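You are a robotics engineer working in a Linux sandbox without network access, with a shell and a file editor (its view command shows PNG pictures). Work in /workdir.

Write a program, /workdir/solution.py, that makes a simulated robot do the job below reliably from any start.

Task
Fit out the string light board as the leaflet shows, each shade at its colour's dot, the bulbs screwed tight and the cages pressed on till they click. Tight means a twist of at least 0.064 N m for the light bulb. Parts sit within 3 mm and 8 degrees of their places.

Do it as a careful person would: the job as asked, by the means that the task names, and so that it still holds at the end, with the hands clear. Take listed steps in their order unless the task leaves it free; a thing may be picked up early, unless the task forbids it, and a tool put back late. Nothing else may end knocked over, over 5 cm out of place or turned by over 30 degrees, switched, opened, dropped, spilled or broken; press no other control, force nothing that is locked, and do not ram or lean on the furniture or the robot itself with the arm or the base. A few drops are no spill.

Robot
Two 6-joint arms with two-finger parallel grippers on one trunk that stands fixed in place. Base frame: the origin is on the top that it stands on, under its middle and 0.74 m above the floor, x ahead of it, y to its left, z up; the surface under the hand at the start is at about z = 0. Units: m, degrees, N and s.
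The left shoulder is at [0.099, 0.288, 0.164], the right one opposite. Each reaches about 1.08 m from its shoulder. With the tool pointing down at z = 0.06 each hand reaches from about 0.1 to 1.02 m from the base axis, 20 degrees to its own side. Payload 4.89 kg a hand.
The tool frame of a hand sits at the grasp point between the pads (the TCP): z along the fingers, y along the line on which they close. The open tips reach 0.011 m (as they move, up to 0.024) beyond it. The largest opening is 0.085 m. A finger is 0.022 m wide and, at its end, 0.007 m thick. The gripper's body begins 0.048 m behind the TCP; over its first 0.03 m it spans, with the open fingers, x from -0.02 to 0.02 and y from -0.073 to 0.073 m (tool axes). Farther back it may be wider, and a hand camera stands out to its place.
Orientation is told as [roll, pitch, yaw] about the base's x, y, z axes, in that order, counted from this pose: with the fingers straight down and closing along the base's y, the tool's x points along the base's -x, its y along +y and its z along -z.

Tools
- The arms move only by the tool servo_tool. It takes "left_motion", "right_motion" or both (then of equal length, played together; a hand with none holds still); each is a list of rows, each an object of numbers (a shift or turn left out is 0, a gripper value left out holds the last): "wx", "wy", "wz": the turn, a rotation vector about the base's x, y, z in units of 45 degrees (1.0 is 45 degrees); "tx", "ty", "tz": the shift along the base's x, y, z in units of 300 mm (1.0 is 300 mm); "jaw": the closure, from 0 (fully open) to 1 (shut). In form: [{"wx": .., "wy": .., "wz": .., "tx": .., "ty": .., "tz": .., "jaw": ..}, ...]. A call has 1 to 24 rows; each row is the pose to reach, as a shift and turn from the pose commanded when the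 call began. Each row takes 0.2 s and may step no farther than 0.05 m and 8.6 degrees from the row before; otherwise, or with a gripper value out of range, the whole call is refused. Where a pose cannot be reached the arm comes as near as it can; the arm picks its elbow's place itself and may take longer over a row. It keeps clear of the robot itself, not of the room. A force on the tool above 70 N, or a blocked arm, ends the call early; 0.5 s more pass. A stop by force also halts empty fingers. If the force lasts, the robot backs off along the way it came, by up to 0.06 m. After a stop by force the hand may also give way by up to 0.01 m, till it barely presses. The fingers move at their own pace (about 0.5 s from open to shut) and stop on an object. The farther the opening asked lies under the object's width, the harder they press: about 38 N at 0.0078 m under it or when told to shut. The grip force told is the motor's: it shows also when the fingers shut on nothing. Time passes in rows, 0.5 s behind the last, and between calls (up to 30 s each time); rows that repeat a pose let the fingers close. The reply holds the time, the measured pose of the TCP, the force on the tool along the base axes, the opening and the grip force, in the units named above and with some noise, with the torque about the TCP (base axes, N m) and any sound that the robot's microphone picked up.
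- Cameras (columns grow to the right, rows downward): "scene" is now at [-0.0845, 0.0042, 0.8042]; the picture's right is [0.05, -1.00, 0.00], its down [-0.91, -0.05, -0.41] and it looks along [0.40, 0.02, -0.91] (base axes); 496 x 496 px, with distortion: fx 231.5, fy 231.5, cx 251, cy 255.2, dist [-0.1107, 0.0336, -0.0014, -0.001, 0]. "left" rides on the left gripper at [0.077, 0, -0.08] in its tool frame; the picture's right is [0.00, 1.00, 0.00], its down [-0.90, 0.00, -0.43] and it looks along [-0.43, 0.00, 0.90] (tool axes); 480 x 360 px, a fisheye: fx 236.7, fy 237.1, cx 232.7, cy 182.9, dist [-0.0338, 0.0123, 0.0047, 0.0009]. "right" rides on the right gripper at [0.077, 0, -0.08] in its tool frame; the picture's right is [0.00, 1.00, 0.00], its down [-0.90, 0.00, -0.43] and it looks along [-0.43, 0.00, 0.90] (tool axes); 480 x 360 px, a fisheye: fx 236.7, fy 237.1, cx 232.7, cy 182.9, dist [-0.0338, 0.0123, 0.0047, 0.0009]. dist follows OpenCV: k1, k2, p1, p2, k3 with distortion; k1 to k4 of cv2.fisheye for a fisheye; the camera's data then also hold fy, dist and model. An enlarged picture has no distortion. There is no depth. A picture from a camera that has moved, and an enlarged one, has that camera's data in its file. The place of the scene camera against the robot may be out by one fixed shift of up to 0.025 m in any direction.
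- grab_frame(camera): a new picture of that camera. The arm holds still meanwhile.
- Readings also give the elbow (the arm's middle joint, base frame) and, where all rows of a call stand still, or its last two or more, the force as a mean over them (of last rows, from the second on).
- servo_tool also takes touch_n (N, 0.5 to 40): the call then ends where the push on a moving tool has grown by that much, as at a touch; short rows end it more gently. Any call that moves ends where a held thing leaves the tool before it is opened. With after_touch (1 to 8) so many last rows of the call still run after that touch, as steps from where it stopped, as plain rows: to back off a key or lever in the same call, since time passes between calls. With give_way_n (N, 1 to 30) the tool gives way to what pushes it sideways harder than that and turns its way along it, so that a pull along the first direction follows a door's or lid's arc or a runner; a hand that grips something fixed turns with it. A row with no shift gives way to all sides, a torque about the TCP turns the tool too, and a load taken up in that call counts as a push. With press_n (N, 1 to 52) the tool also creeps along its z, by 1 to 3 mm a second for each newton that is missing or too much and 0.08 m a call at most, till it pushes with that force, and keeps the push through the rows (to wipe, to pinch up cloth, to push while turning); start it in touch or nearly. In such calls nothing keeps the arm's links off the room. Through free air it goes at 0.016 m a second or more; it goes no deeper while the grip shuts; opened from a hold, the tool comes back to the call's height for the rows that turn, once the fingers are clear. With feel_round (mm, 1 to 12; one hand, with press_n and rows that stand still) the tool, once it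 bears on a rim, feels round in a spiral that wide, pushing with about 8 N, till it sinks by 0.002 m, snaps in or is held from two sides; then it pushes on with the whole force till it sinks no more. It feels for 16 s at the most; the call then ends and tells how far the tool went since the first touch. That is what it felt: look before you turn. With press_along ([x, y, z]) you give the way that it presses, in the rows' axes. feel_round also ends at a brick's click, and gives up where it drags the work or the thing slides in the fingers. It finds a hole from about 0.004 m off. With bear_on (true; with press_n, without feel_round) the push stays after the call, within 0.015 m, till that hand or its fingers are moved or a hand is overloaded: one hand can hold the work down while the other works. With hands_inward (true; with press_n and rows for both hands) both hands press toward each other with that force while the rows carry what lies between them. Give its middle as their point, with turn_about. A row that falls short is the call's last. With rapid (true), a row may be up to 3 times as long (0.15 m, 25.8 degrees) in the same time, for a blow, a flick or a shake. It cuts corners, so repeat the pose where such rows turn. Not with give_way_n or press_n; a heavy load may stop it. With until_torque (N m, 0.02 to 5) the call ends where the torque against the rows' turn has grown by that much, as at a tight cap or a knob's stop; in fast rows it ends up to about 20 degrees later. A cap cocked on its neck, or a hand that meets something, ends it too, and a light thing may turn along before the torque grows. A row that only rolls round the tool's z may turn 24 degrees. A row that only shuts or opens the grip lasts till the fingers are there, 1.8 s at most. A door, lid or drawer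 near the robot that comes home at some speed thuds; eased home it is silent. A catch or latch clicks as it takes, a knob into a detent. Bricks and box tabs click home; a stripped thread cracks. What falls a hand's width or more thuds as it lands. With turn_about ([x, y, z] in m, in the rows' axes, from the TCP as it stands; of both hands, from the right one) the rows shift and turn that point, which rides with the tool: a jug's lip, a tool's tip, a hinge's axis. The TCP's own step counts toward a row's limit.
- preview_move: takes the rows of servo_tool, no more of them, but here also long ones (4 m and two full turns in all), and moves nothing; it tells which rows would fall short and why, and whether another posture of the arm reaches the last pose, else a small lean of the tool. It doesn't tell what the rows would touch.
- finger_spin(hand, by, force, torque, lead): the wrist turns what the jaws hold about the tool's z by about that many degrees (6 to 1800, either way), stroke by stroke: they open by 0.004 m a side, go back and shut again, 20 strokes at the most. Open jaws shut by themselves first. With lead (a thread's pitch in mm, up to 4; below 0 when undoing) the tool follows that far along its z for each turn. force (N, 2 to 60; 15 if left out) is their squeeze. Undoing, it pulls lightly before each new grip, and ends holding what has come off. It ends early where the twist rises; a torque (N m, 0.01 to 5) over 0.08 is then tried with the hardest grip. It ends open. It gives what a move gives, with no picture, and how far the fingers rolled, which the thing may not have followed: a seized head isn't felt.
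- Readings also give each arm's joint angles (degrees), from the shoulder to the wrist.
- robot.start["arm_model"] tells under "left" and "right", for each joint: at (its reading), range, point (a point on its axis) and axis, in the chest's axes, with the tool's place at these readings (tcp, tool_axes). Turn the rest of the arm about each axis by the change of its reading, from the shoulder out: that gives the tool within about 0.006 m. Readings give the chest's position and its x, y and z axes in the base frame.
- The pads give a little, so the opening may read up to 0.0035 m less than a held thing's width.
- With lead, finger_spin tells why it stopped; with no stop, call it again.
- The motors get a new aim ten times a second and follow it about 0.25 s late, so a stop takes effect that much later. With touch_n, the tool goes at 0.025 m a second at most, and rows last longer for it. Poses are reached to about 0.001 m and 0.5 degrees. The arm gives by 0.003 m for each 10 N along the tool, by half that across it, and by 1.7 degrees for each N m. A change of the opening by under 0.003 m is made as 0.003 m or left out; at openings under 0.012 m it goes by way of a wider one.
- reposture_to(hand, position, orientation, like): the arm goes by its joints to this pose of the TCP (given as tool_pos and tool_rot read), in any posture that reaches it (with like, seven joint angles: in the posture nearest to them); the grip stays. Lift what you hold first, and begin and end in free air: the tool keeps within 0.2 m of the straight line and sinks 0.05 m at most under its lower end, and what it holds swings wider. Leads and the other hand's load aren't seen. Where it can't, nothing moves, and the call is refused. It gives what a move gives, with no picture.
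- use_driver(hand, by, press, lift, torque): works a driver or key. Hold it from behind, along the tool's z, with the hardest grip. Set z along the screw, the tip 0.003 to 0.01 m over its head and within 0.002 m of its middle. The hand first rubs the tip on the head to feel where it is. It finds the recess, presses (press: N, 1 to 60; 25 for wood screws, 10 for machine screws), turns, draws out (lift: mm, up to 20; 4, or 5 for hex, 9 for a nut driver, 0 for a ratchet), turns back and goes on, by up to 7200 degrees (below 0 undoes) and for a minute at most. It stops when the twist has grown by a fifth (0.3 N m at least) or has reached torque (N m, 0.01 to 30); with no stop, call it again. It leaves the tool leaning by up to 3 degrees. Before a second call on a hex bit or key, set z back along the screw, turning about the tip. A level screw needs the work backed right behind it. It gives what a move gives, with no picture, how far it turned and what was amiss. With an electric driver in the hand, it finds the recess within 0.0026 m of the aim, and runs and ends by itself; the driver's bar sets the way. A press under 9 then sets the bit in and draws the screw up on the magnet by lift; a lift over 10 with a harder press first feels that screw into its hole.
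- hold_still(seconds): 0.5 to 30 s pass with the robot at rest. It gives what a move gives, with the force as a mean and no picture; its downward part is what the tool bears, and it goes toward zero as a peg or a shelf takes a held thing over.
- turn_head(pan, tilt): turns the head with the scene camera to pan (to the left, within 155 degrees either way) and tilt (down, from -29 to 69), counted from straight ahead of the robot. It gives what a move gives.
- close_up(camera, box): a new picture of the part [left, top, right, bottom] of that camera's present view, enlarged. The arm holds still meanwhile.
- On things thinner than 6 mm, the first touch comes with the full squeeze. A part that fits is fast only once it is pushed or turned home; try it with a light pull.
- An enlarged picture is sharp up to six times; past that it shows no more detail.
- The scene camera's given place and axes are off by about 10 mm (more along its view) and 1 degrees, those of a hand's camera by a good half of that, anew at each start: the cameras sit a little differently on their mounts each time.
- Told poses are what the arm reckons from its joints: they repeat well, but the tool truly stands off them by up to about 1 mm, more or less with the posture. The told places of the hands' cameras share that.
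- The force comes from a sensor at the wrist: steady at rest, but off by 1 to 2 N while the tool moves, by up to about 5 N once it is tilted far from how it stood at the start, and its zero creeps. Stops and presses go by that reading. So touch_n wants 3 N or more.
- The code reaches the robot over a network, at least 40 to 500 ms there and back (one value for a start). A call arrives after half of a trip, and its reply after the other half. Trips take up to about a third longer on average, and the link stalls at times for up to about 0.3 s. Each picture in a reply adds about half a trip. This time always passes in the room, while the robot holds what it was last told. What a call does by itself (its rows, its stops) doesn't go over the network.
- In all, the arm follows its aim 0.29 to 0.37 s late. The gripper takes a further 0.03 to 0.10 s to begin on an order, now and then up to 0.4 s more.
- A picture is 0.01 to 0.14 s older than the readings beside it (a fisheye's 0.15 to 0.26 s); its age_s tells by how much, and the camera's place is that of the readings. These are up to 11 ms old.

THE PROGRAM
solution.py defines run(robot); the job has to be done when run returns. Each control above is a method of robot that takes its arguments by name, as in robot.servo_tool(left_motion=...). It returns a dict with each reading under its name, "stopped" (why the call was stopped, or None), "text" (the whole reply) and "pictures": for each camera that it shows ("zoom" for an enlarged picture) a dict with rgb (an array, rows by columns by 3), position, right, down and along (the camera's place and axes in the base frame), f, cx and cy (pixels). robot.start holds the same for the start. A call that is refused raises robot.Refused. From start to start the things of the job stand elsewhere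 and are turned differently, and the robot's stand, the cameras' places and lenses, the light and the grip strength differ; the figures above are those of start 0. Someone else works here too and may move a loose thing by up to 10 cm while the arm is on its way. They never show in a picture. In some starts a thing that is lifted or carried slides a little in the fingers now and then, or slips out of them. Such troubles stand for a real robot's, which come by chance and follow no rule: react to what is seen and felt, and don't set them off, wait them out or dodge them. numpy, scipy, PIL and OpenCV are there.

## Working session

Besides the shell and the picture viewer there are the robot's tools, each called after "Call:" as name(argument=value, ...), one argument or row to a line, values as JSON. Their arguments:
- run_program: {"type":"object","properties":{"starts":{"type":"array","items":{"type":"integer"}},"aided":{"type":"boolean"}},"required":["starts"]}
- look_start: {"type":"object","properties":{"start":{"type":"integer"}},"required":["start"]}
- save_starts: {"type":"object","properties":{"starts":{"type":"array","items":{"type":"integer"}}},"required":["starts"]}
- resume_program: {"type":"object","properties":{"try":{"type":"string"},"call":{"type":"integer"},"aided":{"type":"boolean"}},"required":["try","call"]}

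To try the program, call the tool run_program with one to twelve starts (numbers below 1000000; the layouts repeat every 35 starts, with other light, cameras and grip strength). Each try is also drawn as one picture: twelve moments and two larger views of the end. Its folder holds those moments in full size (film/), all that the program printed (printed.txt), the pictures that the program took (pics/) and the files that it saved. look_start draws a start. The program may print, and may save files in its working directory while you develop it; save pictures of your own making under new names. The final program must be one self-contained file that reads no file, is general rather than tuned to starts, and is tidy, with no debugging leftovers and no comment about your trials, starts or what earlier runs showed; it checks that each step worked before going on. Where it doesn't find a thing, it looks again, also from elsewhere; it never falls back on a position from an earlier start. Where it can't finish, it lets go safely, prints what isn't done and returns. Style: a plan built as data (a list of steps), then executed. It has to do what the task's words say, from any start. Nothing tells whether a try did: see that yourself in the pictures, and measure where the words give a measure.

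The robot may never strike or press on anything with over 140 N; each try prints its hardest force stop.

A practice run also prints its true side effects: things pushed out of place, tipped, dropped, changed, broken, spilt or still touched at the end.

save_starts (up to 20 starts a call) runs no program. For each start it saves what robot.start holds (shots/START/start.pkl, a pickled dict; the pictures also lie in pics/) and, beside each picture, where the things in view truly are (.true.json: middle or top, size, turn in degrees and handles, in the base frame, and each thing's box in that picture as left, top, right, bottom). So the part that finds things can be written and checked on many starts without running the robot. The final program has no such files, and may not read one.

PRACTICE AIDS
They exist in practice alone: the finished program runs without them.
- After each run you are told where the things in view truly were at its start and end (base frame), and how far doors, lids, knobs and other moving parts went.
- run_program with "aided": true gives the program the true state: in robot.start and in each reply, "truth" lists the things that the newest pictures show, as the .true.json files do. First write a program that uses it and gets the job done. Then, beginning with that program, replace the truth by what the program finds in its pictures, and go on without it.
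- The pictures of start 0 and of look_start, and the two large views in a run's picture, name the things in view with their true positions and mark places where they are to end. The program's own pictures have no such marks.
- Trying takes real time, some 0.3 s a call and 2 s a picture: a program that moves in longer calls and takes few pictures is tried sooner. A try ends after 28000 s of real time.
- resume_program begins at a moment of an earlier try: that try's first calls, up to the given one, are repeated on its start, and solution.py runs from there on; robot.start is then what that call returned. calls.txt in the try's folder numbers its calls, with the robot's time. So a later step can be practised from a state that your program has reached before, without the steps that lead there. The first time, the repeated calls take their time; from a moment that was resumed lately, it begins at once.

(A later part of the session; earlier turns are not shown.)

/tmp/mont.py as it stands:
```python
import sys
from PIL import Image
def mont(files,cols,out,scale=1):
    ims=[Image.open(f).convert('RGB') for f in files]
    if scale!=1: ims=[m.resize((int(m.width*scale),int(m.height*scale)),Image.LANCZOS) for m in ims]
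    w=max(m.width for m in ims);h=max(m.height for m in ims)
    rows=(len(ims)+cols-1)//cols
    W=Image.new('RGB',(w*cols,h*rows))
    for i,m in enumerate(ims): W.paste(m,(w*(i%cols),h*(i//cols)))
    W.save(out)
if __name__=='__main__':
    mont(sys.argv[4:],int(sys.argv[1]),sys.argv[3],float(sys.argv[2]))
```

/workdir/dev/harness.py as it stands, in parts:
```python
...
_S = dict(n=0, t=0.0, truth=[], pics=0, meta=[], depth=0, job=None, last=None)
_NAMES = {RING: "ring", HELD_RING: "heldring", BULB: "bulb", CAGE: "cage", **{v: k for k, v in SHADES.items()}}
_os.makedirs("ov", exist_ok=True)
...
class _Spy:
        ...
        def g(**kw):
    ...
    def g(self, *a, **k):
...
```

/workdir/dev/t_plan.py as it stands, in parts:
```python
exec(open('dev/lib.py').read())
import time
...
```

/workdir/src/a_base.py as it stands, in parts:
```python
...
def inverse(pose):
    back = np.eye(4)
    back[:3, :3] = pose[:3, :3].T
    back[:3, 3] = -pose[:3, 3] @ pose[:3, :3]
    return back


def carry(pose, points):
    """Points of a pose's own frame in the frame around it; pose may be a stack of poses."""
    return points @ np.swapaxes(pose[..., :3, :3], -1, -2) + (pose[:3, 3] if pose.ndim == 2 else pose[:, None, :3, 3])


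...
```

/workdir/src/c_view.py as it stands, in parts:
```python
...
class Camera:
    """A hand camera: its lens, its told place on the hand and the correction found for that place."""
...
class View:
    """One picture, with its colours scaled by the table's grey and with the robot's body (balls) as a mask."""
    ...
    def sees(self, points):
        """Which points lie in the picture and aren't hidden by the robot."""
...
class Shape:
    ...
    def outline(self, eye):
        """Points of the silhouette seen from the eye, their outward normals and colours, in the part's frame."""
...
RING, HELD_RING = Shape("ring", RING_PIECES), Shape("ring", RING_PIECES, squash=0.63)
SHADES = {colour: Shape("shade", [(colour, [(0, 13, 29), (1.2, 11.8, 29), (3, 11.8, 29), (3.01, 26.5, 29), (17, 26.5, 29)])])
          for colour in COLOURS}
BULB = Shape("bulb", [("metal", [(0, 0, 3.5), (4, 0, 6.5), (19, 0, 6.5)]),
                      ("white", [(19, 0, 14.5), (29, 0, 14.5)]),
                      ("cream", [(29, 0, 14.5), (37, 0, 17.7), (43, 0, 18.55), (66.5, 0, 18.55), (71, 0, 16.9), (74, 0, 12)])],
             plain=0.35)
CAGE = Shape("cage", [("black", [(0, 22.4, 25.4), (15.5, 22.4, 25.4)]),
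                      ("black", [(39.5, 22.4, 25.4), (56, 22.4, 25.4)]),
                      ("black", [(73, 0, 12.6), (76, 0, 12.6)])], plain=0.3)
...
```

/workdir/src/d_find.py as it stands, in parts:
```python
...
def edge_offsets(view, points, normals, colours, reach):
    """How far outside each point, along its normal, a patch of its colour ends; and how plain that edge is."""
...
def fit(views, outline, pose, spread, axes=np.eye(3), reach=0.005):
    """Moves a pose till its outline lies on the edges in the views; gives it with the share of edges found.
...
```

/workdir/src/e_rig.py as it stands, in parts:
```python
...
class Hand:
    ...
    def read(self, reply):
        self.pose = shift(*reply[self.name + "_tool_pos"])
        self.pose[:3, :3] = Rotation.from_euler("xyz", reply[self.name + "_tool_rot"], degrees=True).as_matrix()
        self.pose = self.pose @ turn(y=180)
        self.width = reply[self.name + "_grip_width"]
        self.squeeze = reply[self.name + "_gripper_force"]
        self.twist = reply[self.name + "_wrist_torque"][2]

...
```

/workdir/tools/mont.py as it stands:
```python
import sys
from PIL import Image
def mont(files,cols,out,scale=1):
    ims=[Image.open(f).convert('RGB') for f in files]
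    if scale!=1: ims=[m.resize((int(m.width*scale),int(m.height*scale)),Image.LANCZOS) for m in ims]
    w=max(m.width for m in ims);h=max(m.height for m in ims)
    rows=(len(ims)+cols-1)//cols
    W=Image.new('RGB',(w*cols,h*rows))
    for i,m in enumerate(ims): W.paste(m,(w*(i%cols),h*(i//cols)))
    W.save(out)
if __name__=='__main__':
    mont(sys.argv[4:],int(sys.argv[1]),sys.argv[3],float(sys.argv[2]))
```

```bash
cd /workdir; for d in runs/015_*; do echo $d; grep -E "VARIANT|SETBACK|Error|^ *[0-9]+ +[0-9.]+ +-> " $d/log.txt | awk '/VARIANT/{printf "v%s", $4; next} /->/{printf "%s ", substr($4,1,1); next} {print ""; print substr($0,1,130)}'; echo; done
```

```text
runs/015_start0
v0F 
  81  147.4    SETBACK the ring doesn't sit on its socket
v1
  97  170.8    SETBACK stopped in row 1 (left hand): the held thing left the tool; the commanded pose is now the measured one
v2F 
 111  186.0    SETBACK the ring doesn't sit on its socket

 114  190.9        SETBACK the ring is not where it was seen
v3F 
 185  349.8    SETBACK the ring doesn't sit on its socket
v4F 
 207  378.8    SETBACK the ring doesn't sit on its socket
v0T v1T v2F 
 264  469.3    SETBACK the ring doesn't sit on its socket

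 272  482.4      SETBACK stopped in row 3 (left hand): the held thing left the tool; the commanded pose is now the measured one

 330  616.6        SETBACK the ring is not where it was seen

 385  743.9        SETBACK the ring is not where it was seen

 440  867.3        SETBACK the ring is not where it was seen

runs/015_start2
v0T v1T v2F 
 120  234.3    SETBACK the ring doesn't sit on its socket

 128  250.4    SETBACK the right arm can't make way

 129  252.6    SETBACK the right arm can't make way

 130  254.9    SETBACK the right arm can't make way

 131  257.1    SETBACK the right arm can't make way

 132  259.4    SETBACK the right arm can't make way
v3F 
 211  450.1    SETBACK the ring doesn't sit on its socket

 281  631.4      SETBACK the part is not in the fingers as it was taken

 349  799.4    SETBACK the ring doesn't stay put in the fingers
v4F 
 360  816.2    SETBACK the ring doesn't sit on its socket

 368  831.0      SETBACK stopped in row 3 (right hand): the held thing left the tool; the commanded pose is now the measured one

runs/015_start4
v0
  77  148.7    SETBACK stopped in row 1 (left hand): the held thing left the tool; the commanded pose is now the measured one
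v1F 
  90  165.0    SETBACK the ring doesn't sit on its socket

  98  179.2    SETBACK the right arm can't make way

  99  181.2    SETBACK the right arm can't make way

 100  183.3    SETBACK the right arm can't make way

 101  185.3    SETBACK the right arm can't make way
v2F 
 181  363.8    SETBACK the ring doesn't sit on its socket

 195  385.0    SETBACK the left arm can't make way

 196  387.6    SETBACK the left arm can't make way

 197  389.6    SETBACK the left arm can't make way

 198  391.7    SETBACK the left arm can't make way

runs/015_start6

  70  125.1        SETBACK the fingers didn't find the ring

  73  128.8        SETBACK the ring is not where it was seen
v0F 
 121  213.0    SETBACK the ring doesn't sit on its socket
v1T v2T v3T v4F 
 247  439.9    SETBACK the ring doesn't sit on its socket

 250  444.8        SETBACK the ring is not where it was seen

 310  576.1      SETBACK no way to pass the part to the other hand

 311  579.0      SETBACK no way to pass the part to the other hand

 312  582.0      SETBACK no way to pass the part to the other hand

 313  585.0      SETBACK no way to pass the part to the other hand

 379  734.8      SETBACK the ring seems to lie differently at each look

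 390  751.5        SETBACK stopped in row 3 (left hand): the held thing left the tool; the commanded pose is now the measured one

runs/015_start7
v0T v1F 
 102  183.9    SETBACK the ring doesn't sit on its socket

 114  203.8    SETBACK the right arm can't make way

 115  206.5    SETBACK the right arm can't make way

 116  208.6    SETBACK the right arm can't make way

 117  210.6    SETBACK the right arm can't make way

 117  210.6    SETBACK the right arm can't make way
v2F 
 199  388.1    SETBACK the ring doesn't sit on its socket
v3F 
 276  558.8    SETBACK the ring doesn't sit on its socket

 342  718.4      SETBACK the part is not in the fingers as it was taken

 409  876.4      SETBACK the part is not in the fingers as it was taken

 478 1031.0    SETBACK the ring doesn't stay put in the fingers

runs/015_start9

  69  140.7        SETBACK stopped in row 3 (left hand): the held thing left the tool; the commanded pose is now the measured one
v0T v1F 
 109  207.6    SETBACK the ring doesn't sit on its socket

 117  223.0    SETBACK the right arm can't make way

 118  225.2    SETBACK the right arm can't make way

 119  227.3    SETBACK the right arm can't make way

 120  229.5    SETBACK the right arm can't make way

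 121  231.7    SETBACK the right arm can't make way
v2F 
 197  408.6    SETBACK the ring doesn't sit on its socket

 211  438.1      SETBACK the part is not in the fingers as it was taken
v3F 
 285  607.2    SETBACK the ring doesn't sit on its socket

 301  636.7      SETBACK the part is not in the fingers as it was taken
```

```bash
cd /workdir; for s in 0 2 4 6 7 9; do echo == $s; grep -E "VARIANT" -B6 -A14 runs/015_start$s/log.txt | grep -E "VARIANT|fit ring|grasp|touch_n|left the" | cut -c1-150 | sed 's/  */ /g' | awk '/VARIANT/{printf " v%s",$4} /grasp/{printf " grasp%s%s",$4,$5} /touch_n/{printf " end%s %s %s",$6,$9,$10} /fit ring/{ if(n++%2==0) printf "\n%s held %s %s %s",$1,$5,$7,$9; else printf " => %s %s %s %s",$5,$7,$8,$10}'; echo; done
```

```text
== 0

73 held sup0.95 tilt0.1 err(0.2,1.0,0.3) grasp(0.8,0.2,21.5)(0.001,-0.000,-1.000) v0 end(344.1,228.0,74.9) g0.1 F(-0.1,0.4,0.9) => sup0.61 tilt20.6 moved(-0.0,1.0,8.6) tilt29
95 held sup0.86 tilt2.4 err(-4.0,1.6,4.4) grasp(3.6,0.1,19.4)(-0.105,0.011,-0.994) v1 => sup0.89 tilt2.3 moved(-0.7,0.2,4.2) tilt1 grasp(3.8,0.4,15.1)(-0.144,0.007,-0.990)
102 held sup0.94 tilt0.1 err(-4.0,1.0,4.8) grasp(3.9,0.4,15.1)(-0.144,0.007,-0.990) v2 end(343.0,227.1,78.3) g3.1 F(-0.1,0.4,0.1) => sup0.63 tilt22.9 moved(0.4,-0.1,19.6) tilt19
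178 held sup0.76 tilt2.5 err(0.2,0.8,-0.4) grasp(-0.5,0.2,21.8)(-0.002,-0.000,-1.000) v3 end(341.8,227.8,71.5) g0.0 F(-0.5,-0.1,0.3) => sup0.68 tilt21.3 moved(-0.1,0.1,20.1) tilt17
199 held sup0.72 tilt0.5 err(-3.3,1.3,2.9) grasp(2.4,0.1,20.5)(-0.376,0.001,-0.927) v4 end(336.3,226.9,79.7) g31.3 F(0.3,0.2,0.5) => sup0.70 tilt1.7 moved(0.4,-0.4,18.6) tilt0
217 held sup0.92 tilt1.0 err(-0.2,1.1,-0.1) grasp(0.7,0.3,22.0)(0.003,-0.000,-1.000) v0 end(341.1,150.0,75.5) g0.3 F(-0.5,-0.3,0.7) => sup0.80 tilt1.9 moved(-0.4,-1.1,0.1) tilt0
234 held sup0.93 tilt0.6 err(-0.2,1.5,1.4) grasp(-0.5,0.0,21.8)(0.001,-0.000,-1.000) v1 end(339.1,71.6,75.3) g0.1 F(-0.5,-0.7,1.1) => sup0.83 tilt2.4 moved(-0.3,-0.4,-0.3) tilt0
255 held sup0.97 tilt0.1 err(-1.2,0.8,3.0) grasp(1.9,0.3,17.8)(-0.013,-0.002,-1.000) v2 end(338.9,-6.3,77.3) g0.7 F(0.2,0.0,-0.1) => sup0.57 tilt29.6 moved(0.4,-0.1,10.8) tilt35
== 2

73 held sup0.95 tilt1.7 err(1.2,0.1,-0.6) grasp(0.7,-0.1,21.1)(0.005,-0.000,-1.000) v0 end(371.5,99.8,76.2) g0.4 F(0.0,0.1,1.0) => sup0.76 tilt2.2 moved(0.3,-0.8,0.4) tilt0
90 held sup0.95 tilt0.7 err(-0.6,0.0,1.0) grasp(0.5,0.0,22.1)(-0.000,0.000,-1.000) v1 end(371.6,21.7,75.8) g0.6 F(0.0,-0.2,1.4) => sup0.82 tilt2.6 moved(-0.1,-0.2,-0.5) tilt0
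111 held sup0.87 tilt0.4 err(-2.6,-0.6,4.0) grasp(3.4,-0.1,19.0)(-0.025,0.002,-1.000) v2 end(373.6,-56.4,78.1) g1.6 F(0.0,-0.4,0.0) => sup0.58 tilt30.4 moved(0.4,-0.3,11.1) tilt35
203 held sup0.87 tilt0.5 err(-2.5,-0.6,5.6) grasp(3.7,-0.4,15.7)(-0.066,0.003,-0.998) v3 end(375.1,-134.8,65.5) g0.0 F(0.2,-0.2,0.6) => sup0.37 tilt0.7 moved(0.2,0.0,9.5) tilt36
352 held sup0.78 tilt0.1 err(-1.4,-0.2,2.4) grasp(2.1,-0.5,21.2)(-0.420,0.002,-0.907) v4 end(365.6,-134.7,76.9) g7.8 F(-0.4,-0.7,2.0) => sup0.87 tilt16.1 moved(0.5,-0.1,14.0) tilt14
== 4

75 held sup0.99 tilt0.5 err(-3.7,0.2,4.6) grasp(3.4,-0.0,16.7)(-0.003,0.002,-1.000) v0 => sup0.97 tilt2.1 moved(1.3,-0.0,2.1) tilt2 grasp(2.2,-0.0,14.6)(-0.044,0.003,-0.999) v1 end(361.5,141.6,76.4) g1.4 F(2.1,2.5,0.3)
90 held sup0.52 tilt25.4 err(-2.4,-0.9,9.1) => sup0.91 tilt0.5 moved(0.3,-0.2,0.0) tilt2 grasp(3.2,-0.3,16.5)(-0.029,0.001,-1.000) v2 end(363.0,63.0,79.4) g2.8 F(0.2,0.5,-0.1)
181 held sup0.41 tilt0.9 err(-3.0,0.3,3.9)
== 6

113 held sup0.67 tilt1.8 err(7.2,0.5,-12.5) grasp(-6.4,0.6,33.4)(0.117,-0.002,-0.993) v0 end(368.1,201.8,84.0) g0.0 F(-0.9,0.5,0.7) => sup0.08 tilt25.2 moved(-0.0,-0.1,-0.4) tilt90
185 held sup1.00 tilt1.0 err(1.8,0.4,-0.4) grasp(0.1,0.2,22.0)(-0.001,-0.000,-1.000) v1 end(372.2,200.0,75.9) g0.1 F(-0.4,0.4,1.5) => sup0.79 tilt1.3 moved(-0.2,0.3,0.4) tilt0
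204 held sup0.98 tilt1.3 err(2.4,0.7,-0.6) grasp(0.2,0.2,20.9)(-0.001,-0.000,-1.000) v2 end(371.6,122.0,76.2) g0.2 F(-0.5,0.3,1.4) => sup0.82 tilt1.0 moved(-0.1,0.3,0.5) tilt0
222 held sup1.00 tilt0.7 err(2.1,0.3,-0.8) grasp(-0.1,0.2,21.1)(-0.003,-0.000,-1.000) v3 end(370.9,44.0,75.3) g0.3 F(-0.9,1.5,1.7) => sup0.82 tilt2.5 moved(-0.2,0.9,-0.4) tilt0
239 held sup0.90 tilt0.9 err(0.6,-0.3,1.4) grasp(-0.2,-0.0,22.7)(-0.002,-0.000,-1.000) v4 end(371.6,-33.6,75.5) g0.0 F(-0.8,0.9,2.0) => sup0.83 tilt26.4 moved(0.2,1.4,8.5) tilt29
== 7

73 held sup1.00 tilt0.7 err(0.5,0.2,0.5) grasp(1.3,-0.1,21.8)(0.006,0.000,-1.000) v0 end(361.3,95.9,75.7) g0.6 F(0.3,-0.3,1.0) => sup0.76 tilt1.6 moved(-0.2,0.3,0.3) tilt0
92 held sup0.89 tilt0.2 err(-2.4,0.7,3.7) grasp(2.8,0.3,19.0)(-0.016,-0.002,-1.000) v1 end(360.4,18.5,79.8) g3.2 F(-0.3,0.1,-0.6) => sup0.86 tilt29.5 moved(0.4,0.6,9.7) tilt29
190 held sup0.95 tilt0.2 err(-4.9,-0.3,6.4) grasp(5.7,-0.6,14.8)(-0.055,0.005,-0.998) v2 end(362.9,-60.9,77.3) g1.6 F(0.3,0.1,0.0) => sup0.32 tilt28.2 moved(-0.0,0.1,13.8) tilt45
268 held sup0.62 tilt2.7 err(-2.4,-0.8,4.3) grasp(1.0,0.0,12.9)(0.134,0.002,-0.991) v3 end(359.1,-62.3,58.8) g0.2 F(0.5,1.1,-0.2) => sup0.30 tilt27.8 moved(0.2,0.2,19.2) tilt4
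== 9

81 held sup0.98 tilt0.5 err(0.7,-0.1,0.6) grasp(-0.5,-0.2,21.1)(0.003,-0.000,-1.000) v0 end(371.4,99.9,70.8) g0.1 F(-0.1,-0.2,0.4) => sup0.79 tilt1.5 moved(-0.3,-0.2,-0.3) tilt0
99 held sup0.90 tilt0.7 err(-1.6,-0.4,3.8) grasp(3.2,-0.2,18.4)(-0.014,0.002,-1.000) v1 end(374.5,21.8,68.8) g0.0 F(0.2,-0.3,0.5) => sup0.54 tilt30.9 moved(0.4,0.1,11.1) tilt35
189 held sup0.96 tilt0.9 err(1.1,0.1,-0.1) grasp(-0.8,0.5,21.5)(0.001,-0.000,-1.000) v2 end(371.0,-54.5,73.9) g0.9 F(0.1,0.1,1.3) => sup0.45 tilt19.9 moved(0.0,0.7,8.9) tilt35
277 held sup0.68 tilt3.3 err(4.4,0.2,-3.5) grasp(-3.6,0.5,24.7)(0.047,-0.000,-0.999) v3 end(369.2,-55.7,84.2) g0.6 F(-0.6,0.1,0.8) => sup0.49 tilt2.9 moved(0.2,0.7,11.4) tilt29
```

```bash
cd /workdir; awk '/=== step 0/{f=1} f' runs/015_start0/log.txt | cut -c1-170 | sed 's/  */ /g' | head -32; ls runs/015_start0/ov | head -9;  python3 tools/mont.py 3 0.9 /tmp/m.png $(ls runs/015_start0/ov/* | sed -n '2,3p') $(ls runs/015_start2/ov/* | sed -n '2,3p;8,9p')
```

```text
 63 102.6 === step 0
 63 102.6 put_on ring 0
 63 102.6 fetch 
 63 102.6 pick left part(232,102,4) tilt0 gap27.6 open54 cost0.0 cpu0.6
 64 121.3 . L 4r (232.1,101.8,90.0) (0,0,-171) w54.2 g0.1 F(-0.1,0.2,1.0) Tz0.010 
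 64 121.3 sight_part 
 65 121.3 fit ring sup0.99 at(232.4,103.0,4.0) tilt1.5 moved(0.4,1.0,0.0) err(-0.6,1.0,0.0) tilt0 yaw-74.0
 65 121.3 pick left part(232,103,4) tilt0 gap26.8 open54 cost0.0 cpu0.1
 66 122.5 . L 1r (232.1,101.8,90.0) (0,0,-171) w54.2 g0.0 F(0.4,0.2,0.5) Tz0.020 
 66 122.5 close_on 
 67 123.5 . L 1r (232.1,102.7,90.1) (0,0,-171) w54.2 g0.2 F(0.2,0.0,0.5) Tz0.020 
 68 126.8 . L 2r (232.0,102.9,24.9) (0,0,-171) w54.2 g0.1 F(-0.2,0.3,0.2) Tz0.020 {'touch_n': 6} 
 69 128.3 . L 3r (232.0,103.1,25.5) (0,0,-171) w21.7 g5.6 F(-0.7,0.7,2.4) Tz0.020 
 70 129.8 . L 4r (231.8,102.8,70.0) (0,0,-171) w21.7 g5.2 F(-0.3,-0.2,-0.3) Tz0.000 
 71 135.6 . L 24r (328.4,211.8,124.7) (-0,0,-23) w21.7 g5.3 F(-0.9,-0.1,-0.5) Tz0.010 
 72 137.7 . L 7r (342.1,227.7,94.2) (-0,0,-2) w21.7 g5.1 F(0.2,-0.4,0.1) Tz0.040 
 73 137.7 fit board sup0.95 moved(-0.5,0.2) 0.02deg
 73 137.7 sight_load 
 73 137.7 fit ring sup0.95 at(342.2,228.0,71.3) tilt0.1 moved(0.4,0.3,-1.4) err(0.2,1.0,0.3) tilt0 yaw98.0
 73 137.7 grasp (0.8,0.2,21.5) (0.001,-0.000,-1.000)
 74 138.9 . L 1r (343.6,227.8,91.0) (-0,0,-1) w21.7 g4.4 F(-0.4,-0.2,0.4) Tz0.030 
 74 138.9 VARIANT 0
 75 139.8 . L 1r (343.5,227.7,87.9) (-0,0,-1) w21.7 g5.7 F(-1.0,0.3,3.6) Tz0.030 
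 76 141.3 . L 3r (343.6,227.8,87.3) (-0,0,-1) w33.9 g0.0 F(-0.2,0.3,0.7) Tz0.020 
 77 143.4 . L 6r (344.1,228.0,74.9) (0,0,-1) w34.3 g0.1 F(-0.1,0.4,0.9) Tz0.020 {'touch_n': 4} stopped in row 6 (left hand): the force on the tool changed by as much
 77 143.4 let_go 
 78 145.0 . L 3r (343.1,227.7,74.6) (-0,0,-1) w48.3 g0.1 F(0.2,0.0,0.2) Tz0.020 
 79 146.1 . L 2r (343.2,227.8,104.7) (-0,0,-1) w48.3 g0.0 F(-0.2,-0.4,-0.3) Tz0.000 
 79 146.1 sits ring 0
 79 146.1 inspect 
 80 147.4 . L 3r (341.0,227.9,102.6) (-0,0,-1) w48.3 g0.0 F(-0.1,0.0,-0.6) Tz0.000 
 81 147.4 fit board sup0.98 moved(0.0,0.0) 0.00deg
0065_ring.jpg
0073_ring.jpg
0081_ring.jpg
0084_ring.jpg
0091_ring.jpg
0093_ring.jpg
0095_ring.jpg
0100_ring.jpg
0102_ring.jpg
```

View /tmp/m.png

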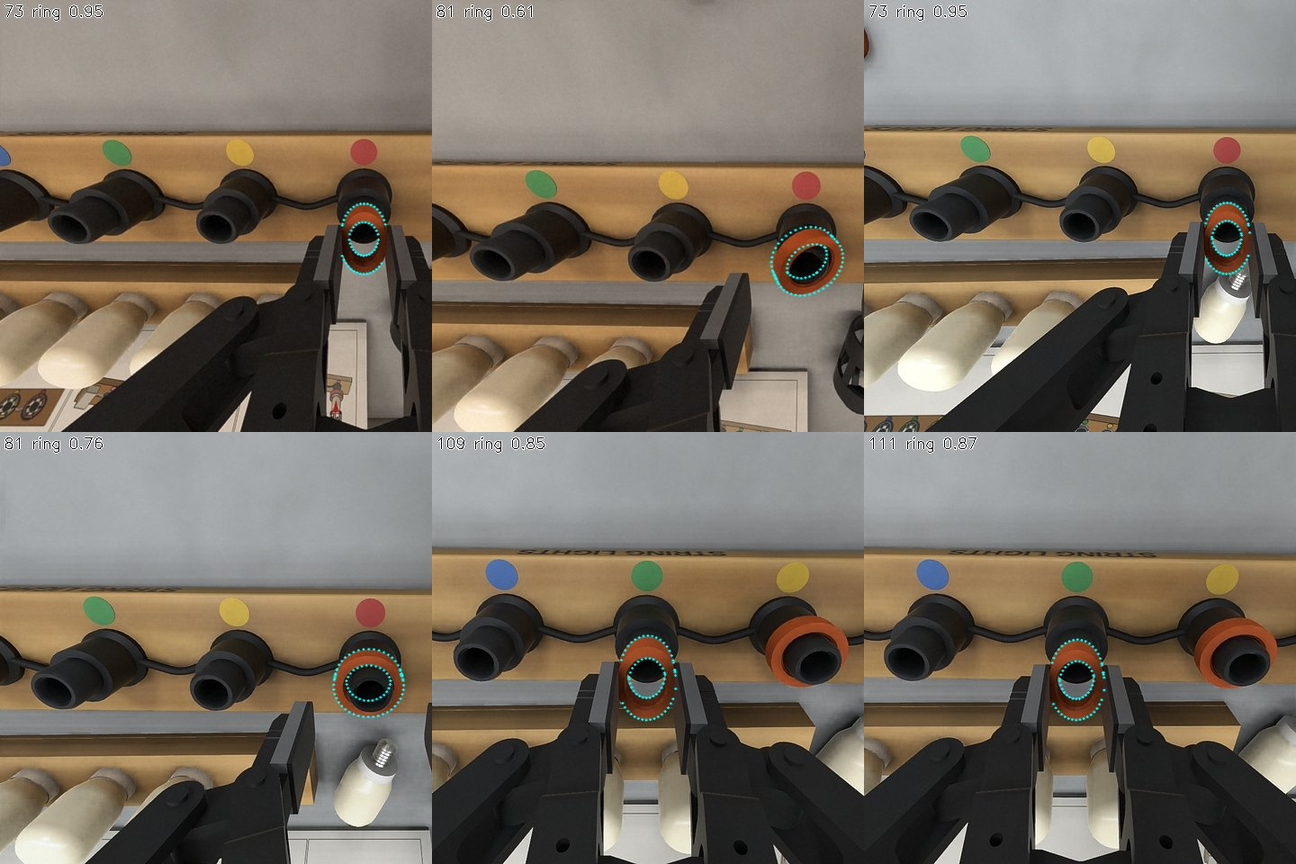

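```bash
cd /workdir; cat >> dev/lib.py <<'E'
NAMES={RING:'ring',HELD_RING:'heldring',BULB:'bulb',CAGE:'cage',**{v:k for k,v in SHADES.items()}}; BYNAME={v:k for k,v in NAMES.items()}
def load_meta(run):
    M=pickle.load(open(f'/workdir/runs/{run}/meta.pkl','rb'))['meta']
    files=[f for f in sorted(glob.glob(f'/workdir/runs/{run}/pics/*.png'),key=lambda f:int(os.path.basename(f).split('_')[0])) if not os.path.basename(f).startswith('000_')]
    files=files[len(files)-len(M):] if len(files)>=len(M) else None
    for m,f in zip(M,files): m['file']=f
    return M
def view_of(m):
    cam=Camera.__new__(Camera); cam.correction=m['correction']
    return View(dict(m['picture'],rgb=cv2.imread(m['file'])[...,::-1].copy()),cam,m['tool'],m['blockers'].astype(float))
def truth_near(m,kind,p):
    c=[t for t in m['truth'] if kind in t['name']]
    return min(c,key=lambda t:np.linalg.norm(np.array(t['centre'])-p)) if c else None
E
cat > /tmp/t1.py <<'E'
exec(open('dev/lib.py').read())
import copy
for s in (0,2,4,6,7,9):
    M=load_meta(f'015_start{s}')
    for i,m in enumerate(M):
        if m.get('fits') and m['fits'][0][0]=='heldring' and M[i-1].get('fits') and M[i-1]['fits'][-1][0]=='ring' and M[i-1]['fits'][-1][2][0][2,3]<0.007:
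            v=view_of(m); g=m['fits'][0][1]; t=truth_near(m,'ring',g[:3,3]); T=inverse(m['tool'])
            best=[]
            for sx in (0.97,1,1.03,1.06,1.09):
                for sy in (0.57,0.6,0.63,0.66):
                    S=copy.copy(HELD_RING); S.scale=np.array([sx,sy,1])
                    p,sup=fit([v],S.outline,g,(0.004,0.0005,0.0001,0.3,0.3,0.3),m['tool'][:3,:3],0.003)
                    pts,nn,cc=S.outline(carry(inverse(p),v.origin)); P=carry(p,pts); ok=v.sees(P); o,w=edge_offsets(v,P[ok],(nn@p[:3,:3].T)[ok],cc[ok],0.0015)
                    best.append((np.sum(w*np.minimum(np.abs(o),0.001))/w.sum(),sx,sy,p))
            r,sx,sy,p=min(best,key=lambda b:b[0])
            print(s,m['n'],'w%.1f'%(m['width']*1e3),'pick',(carry(T,g[:3,3])*1e3).round(1),'true',(carry(T,np.array(t['centre']))*1e3).round(1),'img',(carry(T,p[:3,3])*1e3).round(1),sx,sy,'res%.2f'%(r*1e3),'size',t['size'],'yaw',t['yaw'])
E
python3 /tmp/t1.py
```

```text
0 73 w21.7 pick [ 0.3  0.  21.5] true [ 0.  -0.7 23.2] img [ 1.1  0.4 21.5] 0.97 0.6 res0.25 size [0.036, 0.036, 0.008] yaw 98.0
0 91 w22.7 pick [-0.4  0.  22.2] true [ 0.2 -0.6 23.7] img [ 1.3  0.2 22.2] 1 0.66 res0.33 size [0.036, 0.036, 0.008] yaw -114.0
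0 178 w23.1 pick [ 0.2  0.  21.8] true [ 0.1 -0.6 21.1] img [-0.2  0.4 21.8] 0.97 0.66 res0.21 size [0.036, 0.036, 0.008] yaw 130.0
0 234 w23.4 pick [-0.6  0.  21.8] true [ 0.  -1.3 22.2] img [-0.5  0.3 21.8] 1 0.66 res0.17 size [0.036, 0.036, 0.008] yaw -41.0
0 253 w22.7 pick [-0.4 -0.  21.3] true [-0.1 -0.8 21.1] img [-0.4  0.3 21.3] 1.03 0.66 res0.24 size [0.036, 0.036, 0.008] yaw 19.0
2 73 w22.0 pick [ 0.3  0.  21.1] true [ 1.3 -0.1 21.3] img [ 0.7 -0.1 21.1] 1 0.63 res0.17 size [0.036, 0.036, 0.008] yaw -50.0
2 90 w23.1 pick [ 0.3  0.  22.2] true [ 0.5 -0.1 22.4] img [ 0.5 -0.1 22.2] 1 0.66 res0.14 size [0.036, 0.036, 0.008] yaw -139.0
2 109 w22.7 pick [-0.1  0.  23. ] true [ 1.4 -0.6 22.5] img [ 0.4 -0.1 23. ] 1.03 0.66 res0.26 size [0.036, 0.036, 0.008] yaw 22.0
2 201 w23.1 pick [-0.2  0.  21.2] true [ 2.2 -0.2 20.6] img [-0.1 -0.1 21.2] 1.03 0.66 res0.40 size [0.036, 0.036, 0.008] yaw -23.0
2 275 w21.2 pick [-0.2 -0.  21.5] true [-0.6  0.1 21.4] img [-2.  -0.2 21.5] 0.97 0.66 res0.55 size [0.036, 0.036, 0.008] yaw 113.0
2 343 w22.7 pick [ 0.  -0.  21.5] true [ 1.1 -0.1 21.6] img [-0.9 -0.2 21.5] 1.03 0.66 res0.38 size [0.036, 0.036, 0.008] yaw -157.0
4 73 w22.8 pick [-0.5 -0.  21.3] true [ 0.7 -0.2 21. ] img [ 0.1 -0.1 21.3] 1.03 0.66 res0.34 size [0.036, 0.036, 0.008] yaw 67.0
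4 170 w23.1 pick [ 0.2  0.  20.5] true [ 2.7 -0.1 21.2] img [ 1.  -0.2 20.5] 1 0.66 res0.29 size [0.036, 0.036, 0.008] yaw -112.0
4 191 w23.1 pick [ 0.2 -0.  21.4] true [ 2.1 -0.  21.1] img [ 2.7 -0.  21.4] 1.03 0.66 res0.45 size [0.036, 0.036, 0.008] yaw 164.0
6 109 w21.6 pick [ 0.6  0.  21.2] true [ 1.9  0.7 20.7] img [ 0.8  0.1 21.2] 0.97 0.57 res0.75 size [0.036, 0.036, 0.008] yaw 27.0
6 185 w22.1 pick [ 0.4  0.  22. ] true [ 1.7 -0.2 22.1] img [ 0.1  0.2 22. ] 1 0.63 res0.16 size [0.036, 0.036, 0.008] yaw 49.0
6 204 w22.1 pick [ 0.4  0.  20.9] true [ 2.3 -0.5 20.8] img [ 0.2  0.2 20.9] 1 0.63 res0.16 size [0.036, 0.036, 0.008] yaw -42.0
6 222 w21.2 pick [ 0.1 -0.  21.1] true [ 1.5 -0.1 21. ] img [-0.1  0.2 21.1] 1 0.6 res0.12 size [0.036, 0.036, 0.008] yaw -139.0
6 239 w23.1 pick [-0.   0.  22.7] true [ 1.2  0.5 23.2] img [-0.2  0.3 22.7] 1 0.66 res0.18 size [0.036, 0.036, 0.008] yaw 149.0
7 73 w22.4 pick [ 0.1  0.  21.8] true [ 2.  -0.2 21.9] img [ 1.1  0.1 21.8] 1 0.66 res0.20 size [0.036, 0.036, 0.008] yaw 71.0
7 90 w23.6 pick [ 0.   0.  22.6] true [ 1.1  0.1 22.8] img [ 0.3  0.3 22.6] 1.03 0.66 res0.20 size [0.036, 0.036, 0.008] yaw 167.0
7 112 w23.6 pick [ 0.3  0.  21. ] true [ 0.4 -0.1 21. ] img [ 0.6  0.3 21. ] 1.03 0.66 res0.28 size [0.036, 0.036, 0.008] yaw -146.0
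7 186 w23.2 pick [-0.1  0.  21.4] true [ 0.9  0.1 21.6] img [ 1.1 -0.4 21.4] 1 0.66 res0.33 size [0.036, 0.036, 0.008] yaw 24.0
7 264 w23.6 pick [-0.5  0.  21.2] true [ 1.1 -0.4 20.4] img [ 0.5  0.1 21.2] 1.03 0.63 res0.47 size [0.036, 0.036, 0.008] yaw 67.0
7 338 w23.6 pick [-0.1  0.  21. ] true [ 2.5  0.1 21.4] img [-1.8  0.  21. ] 1 0.66 res0.59 size [0.036, 0.036, 0.008] yaw -64.0
7 405 w22.0 pick [-0.7  0.  21.2] true [ 0.3 -0.4 21.5] img [ 0.5 -0.2 21.2] 1 0.6 res0.49 size [0.036, 0.036, 0.008] yaw 19.0
7 472 w22.0 pick [-0.3 -0.  21.4] true [ 2.2  0.3 21.4] img [ 1.6 -0.2 21.4] 1.03 0.6 res0.48 size [0.036, 0.036, 0.008] yaw 146.0
9 81 w20.8 pick [ 0.1  0.  21.1] true [ 0.3 -0.1 21.5] img [-0.6 -0.2 21.1] 1 0.63 res0.14 size [0.036, 0.036, 0.008] yaw -23.0
9 97 w22.8 pick [ 0.3  0.  22.4] true [ 1.4 -0.1 22.5] img [ 0.  -0.2 22.4] 1.03 0.66 res0.30 size [0.036, 0.036, 0.008] yaw -23.0
9 189 w20.8 pick [ 0.1  0.  21.5] true [ 0.6  0.3 21.1] img [-0.7  0.6 21.5] 1.03 0.63 res0.29 size [0.036, 0.036, 0.008] yaw -158.0
9 207 w23.2 pick [ 0.5  0.  22. ] true [ 2.1 -0.1 22. ] img [ 0.2  0.3 22. ] 1 0.63 res0.47 size [0.036, 0.036, 0.008] yaw 150.0
9 273 w20.8 pick [ 0.2  0.  21.7] true [ 0.6 -0.1 21.5] img [-1.1  0.2 21.7] 0.97 0.66 res0.52 size [0.036, 0.036, 0.008] yaw -9.0
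```

```bash
cd /workdir; for s in 0 2 4 7 9 6; do echo == $s; grep -E "pick (left|right) part\([0-9]+,-?[0-9]+,(5|6)[0-9]\)" -A7 runs/015_start$s/log.txt | grep -E "close_on|fit ring|w(1|2|3)[0-9]\.|SETB|pick" | sed 's/  */ /g' | cut -c1-140 | head -9; done; sed -n '/=== step 0/,/ 73 /p' runs/015_start6/log.txt | sed 's/  */ /g' | cut -c1-140 | head -22
```

```text
== 0
 112 188.4 pick left part(342,228,69) tilt23 gap13.8 open54 cost0.0 cpu0.6
 114 190.9 fit ring sup0.42 at(343.1,229.2,68.0) tilt26.1 moved(0.7,1.3,-0.6) err(-3.9,3.2,7.0) tilt19 yaw-112.0
 114 190.9 fit ring sup0.42 at(343.1,229.2,68.0) tilt26.1 moved(0.7,1.3,-0.6) err(-3.9,3.2,7.0) tilt19 yaw-112.0
 114 190.9 SETBACK the ring is not where it was seen
 186 352.2 pick left part(342,228,69) tilt21 gap18.9 open54 cost0.0 cpu0.5
 188 354.6 fit ring sup0.80 at(341.7,228.4,70.7) tilt17.9 moved(-0.0,0.3,1.5) err(-0.3,1.4,-0.3) tilt17 yaw125.0
 188 354.6 pick left part(342,228,71) tilt18 gap19.6 open54 cost0.0 cpu0.1
 189 355.8 close_on 
 208 384.8 pick left part(342,227,68) tilt2 gap18.6 open54 cost0.0 cpu0.5
== 2
 361 819.0 pick right part(372,-135,63) tilt16 gap16.6 open54 cost0.0 cpu0.4
 363 821.2 fit ring sup0.74 at(373.1,-135.2,62.8) tilt15.2 moved(0.8,-0.1,-0.2) err(1.1,-1.2,1.8) tilt14 yaw-158.0
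 363 821.2 pick right part(373,-135,63) tilt15 gap16.6 open54 cost0.0 cpu0.1
 364 822.9 close_on 
 367 829.6 . R 3r (378.9,-134.9,83.2) (1,15,0) w33.5 g33.5 F(-1.0,0.6,1.5) Tz-0.020 
 368 831.0 . R 4r (385.7,-135.0,110.0) (1,15,0) w23.1 g2.5 F(-0.7,0.0,-0.1) Tz-0.050 stopped in row 3 (right hand): the held thing left the 
 368 831.0 SETBACK stopped in row 3 (right hand): the held thing left the tool; the commanded pose is now the measured one
== 4
== 7
== 9
 286 609.9 pick right part(372,-54,60) tilt3 gap15.4 open54 cost0.0 cpu0.5
 288 611.9 fit ring sup0.62 at(370.9,-52.5,61.0) tilt3.6 moved(-0.6,1.9,0.5) err(0.9,1.5,3.0) tilt29 yaw-164.0
 288 611.9 pick right part(371,-52,61) tilt4 gap13.7 open54 cost0.0 cpu0.1
 289 613.5 close_on 
 292 620.0 . R 3r (370.6,-52.8,83.0) (-1,-4,0) w23.6 g4.8 F(-0.9,-2.3,3.8) Tz0.020 
 293 621.4 . R 3r (367.1,-51.1,127.1) (-1,-3,0) w23.2 g2.9 F(-0.4,-0.3,-0.8) Tz0.000 
 294 623.0 . R 3r (372.1,-55.1,94.9) (-0,-0,0) w23.2 g3.2 F(-0.8,-0.1,0.2) Tz0.010 
== 6
 63 98.2 === step 0
 63 98.2 put_on ring 0
 63 98.2 fetch 
 63 98.2 pick left part(253,69,4) tilt0 gap47.9 open54 cost0.0 cpu0.6
 64 116.9 . L 4r (253.5,68.9,90.5) (0,0,-170) w54.4 g0.1 F(-0.5,0.6,0.8) Tz0.020 
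 64 116.9 sight_part 
 65 116.9 fit ring sup1.00 at(252.7,68.6,3.8) tilt1.2 moved(-0.3,-0.4,-0.2) err(-0.3,-0.4,-0.2) tilt0 yaw103.0
 65 116.9 pick left part(253,69,4) tilt0 gap47.9 open54 cost0.0 cpu0.1
 66 118.0 . L 1r (253.5,68.9,90.5) (0,0,-170) w54.4 g0.0 F(-0.7,0.6,1.0) Tz0.020 
 66 118.0 close_on 
 67 118.9 . L 1r (252.6,68.8,90.5) (-0,0,-170) w54.4 g0.1 F(-0.2,0.4,0.2) Tz0.000 
 68 122.1 . L 2r (252.4,68.5,24.6) (-0,0,-170) w54.4 g0.0 F(-0.4,0.0,0.9) Tz0.010 {'touch_n': 6} 
 69 123.6 . L 3r (252.4,68.5,24.7) (-0,0,-170) w22.5 g0.0 F(-0.2,0.0,0.8) Tz0.030 
 70 125.1 . L 3r (252.4,68.5,24.7) (-0,0,-170) w54.4 g0.0 F(-0.3,0.3,1.2) Tz0.020 
 70 125.1 SETBACK the fingers didn't find the ring
 70 125.1 recover 
 71 127.0 . L 6r (252.0,69.1,74.9) (-0,0,-170) w54.4 g0.0 F(-0.9,-0.4,0.0) Tz-0.020 
 71 127.0 put_on ring 0
 71 127.0 fetch 
 71 127.0 pick left part(253,69,4) tilt0 gap47.9 open54 cost0.0 cpu0.6
 72 128.8 . L 3r (253.0,67.8,90.6) (0,0,-170) w54.4 g0.1 F(-0.3,0.4,-0.2) Tz0.010 
 72 128.8 sight_part 
```

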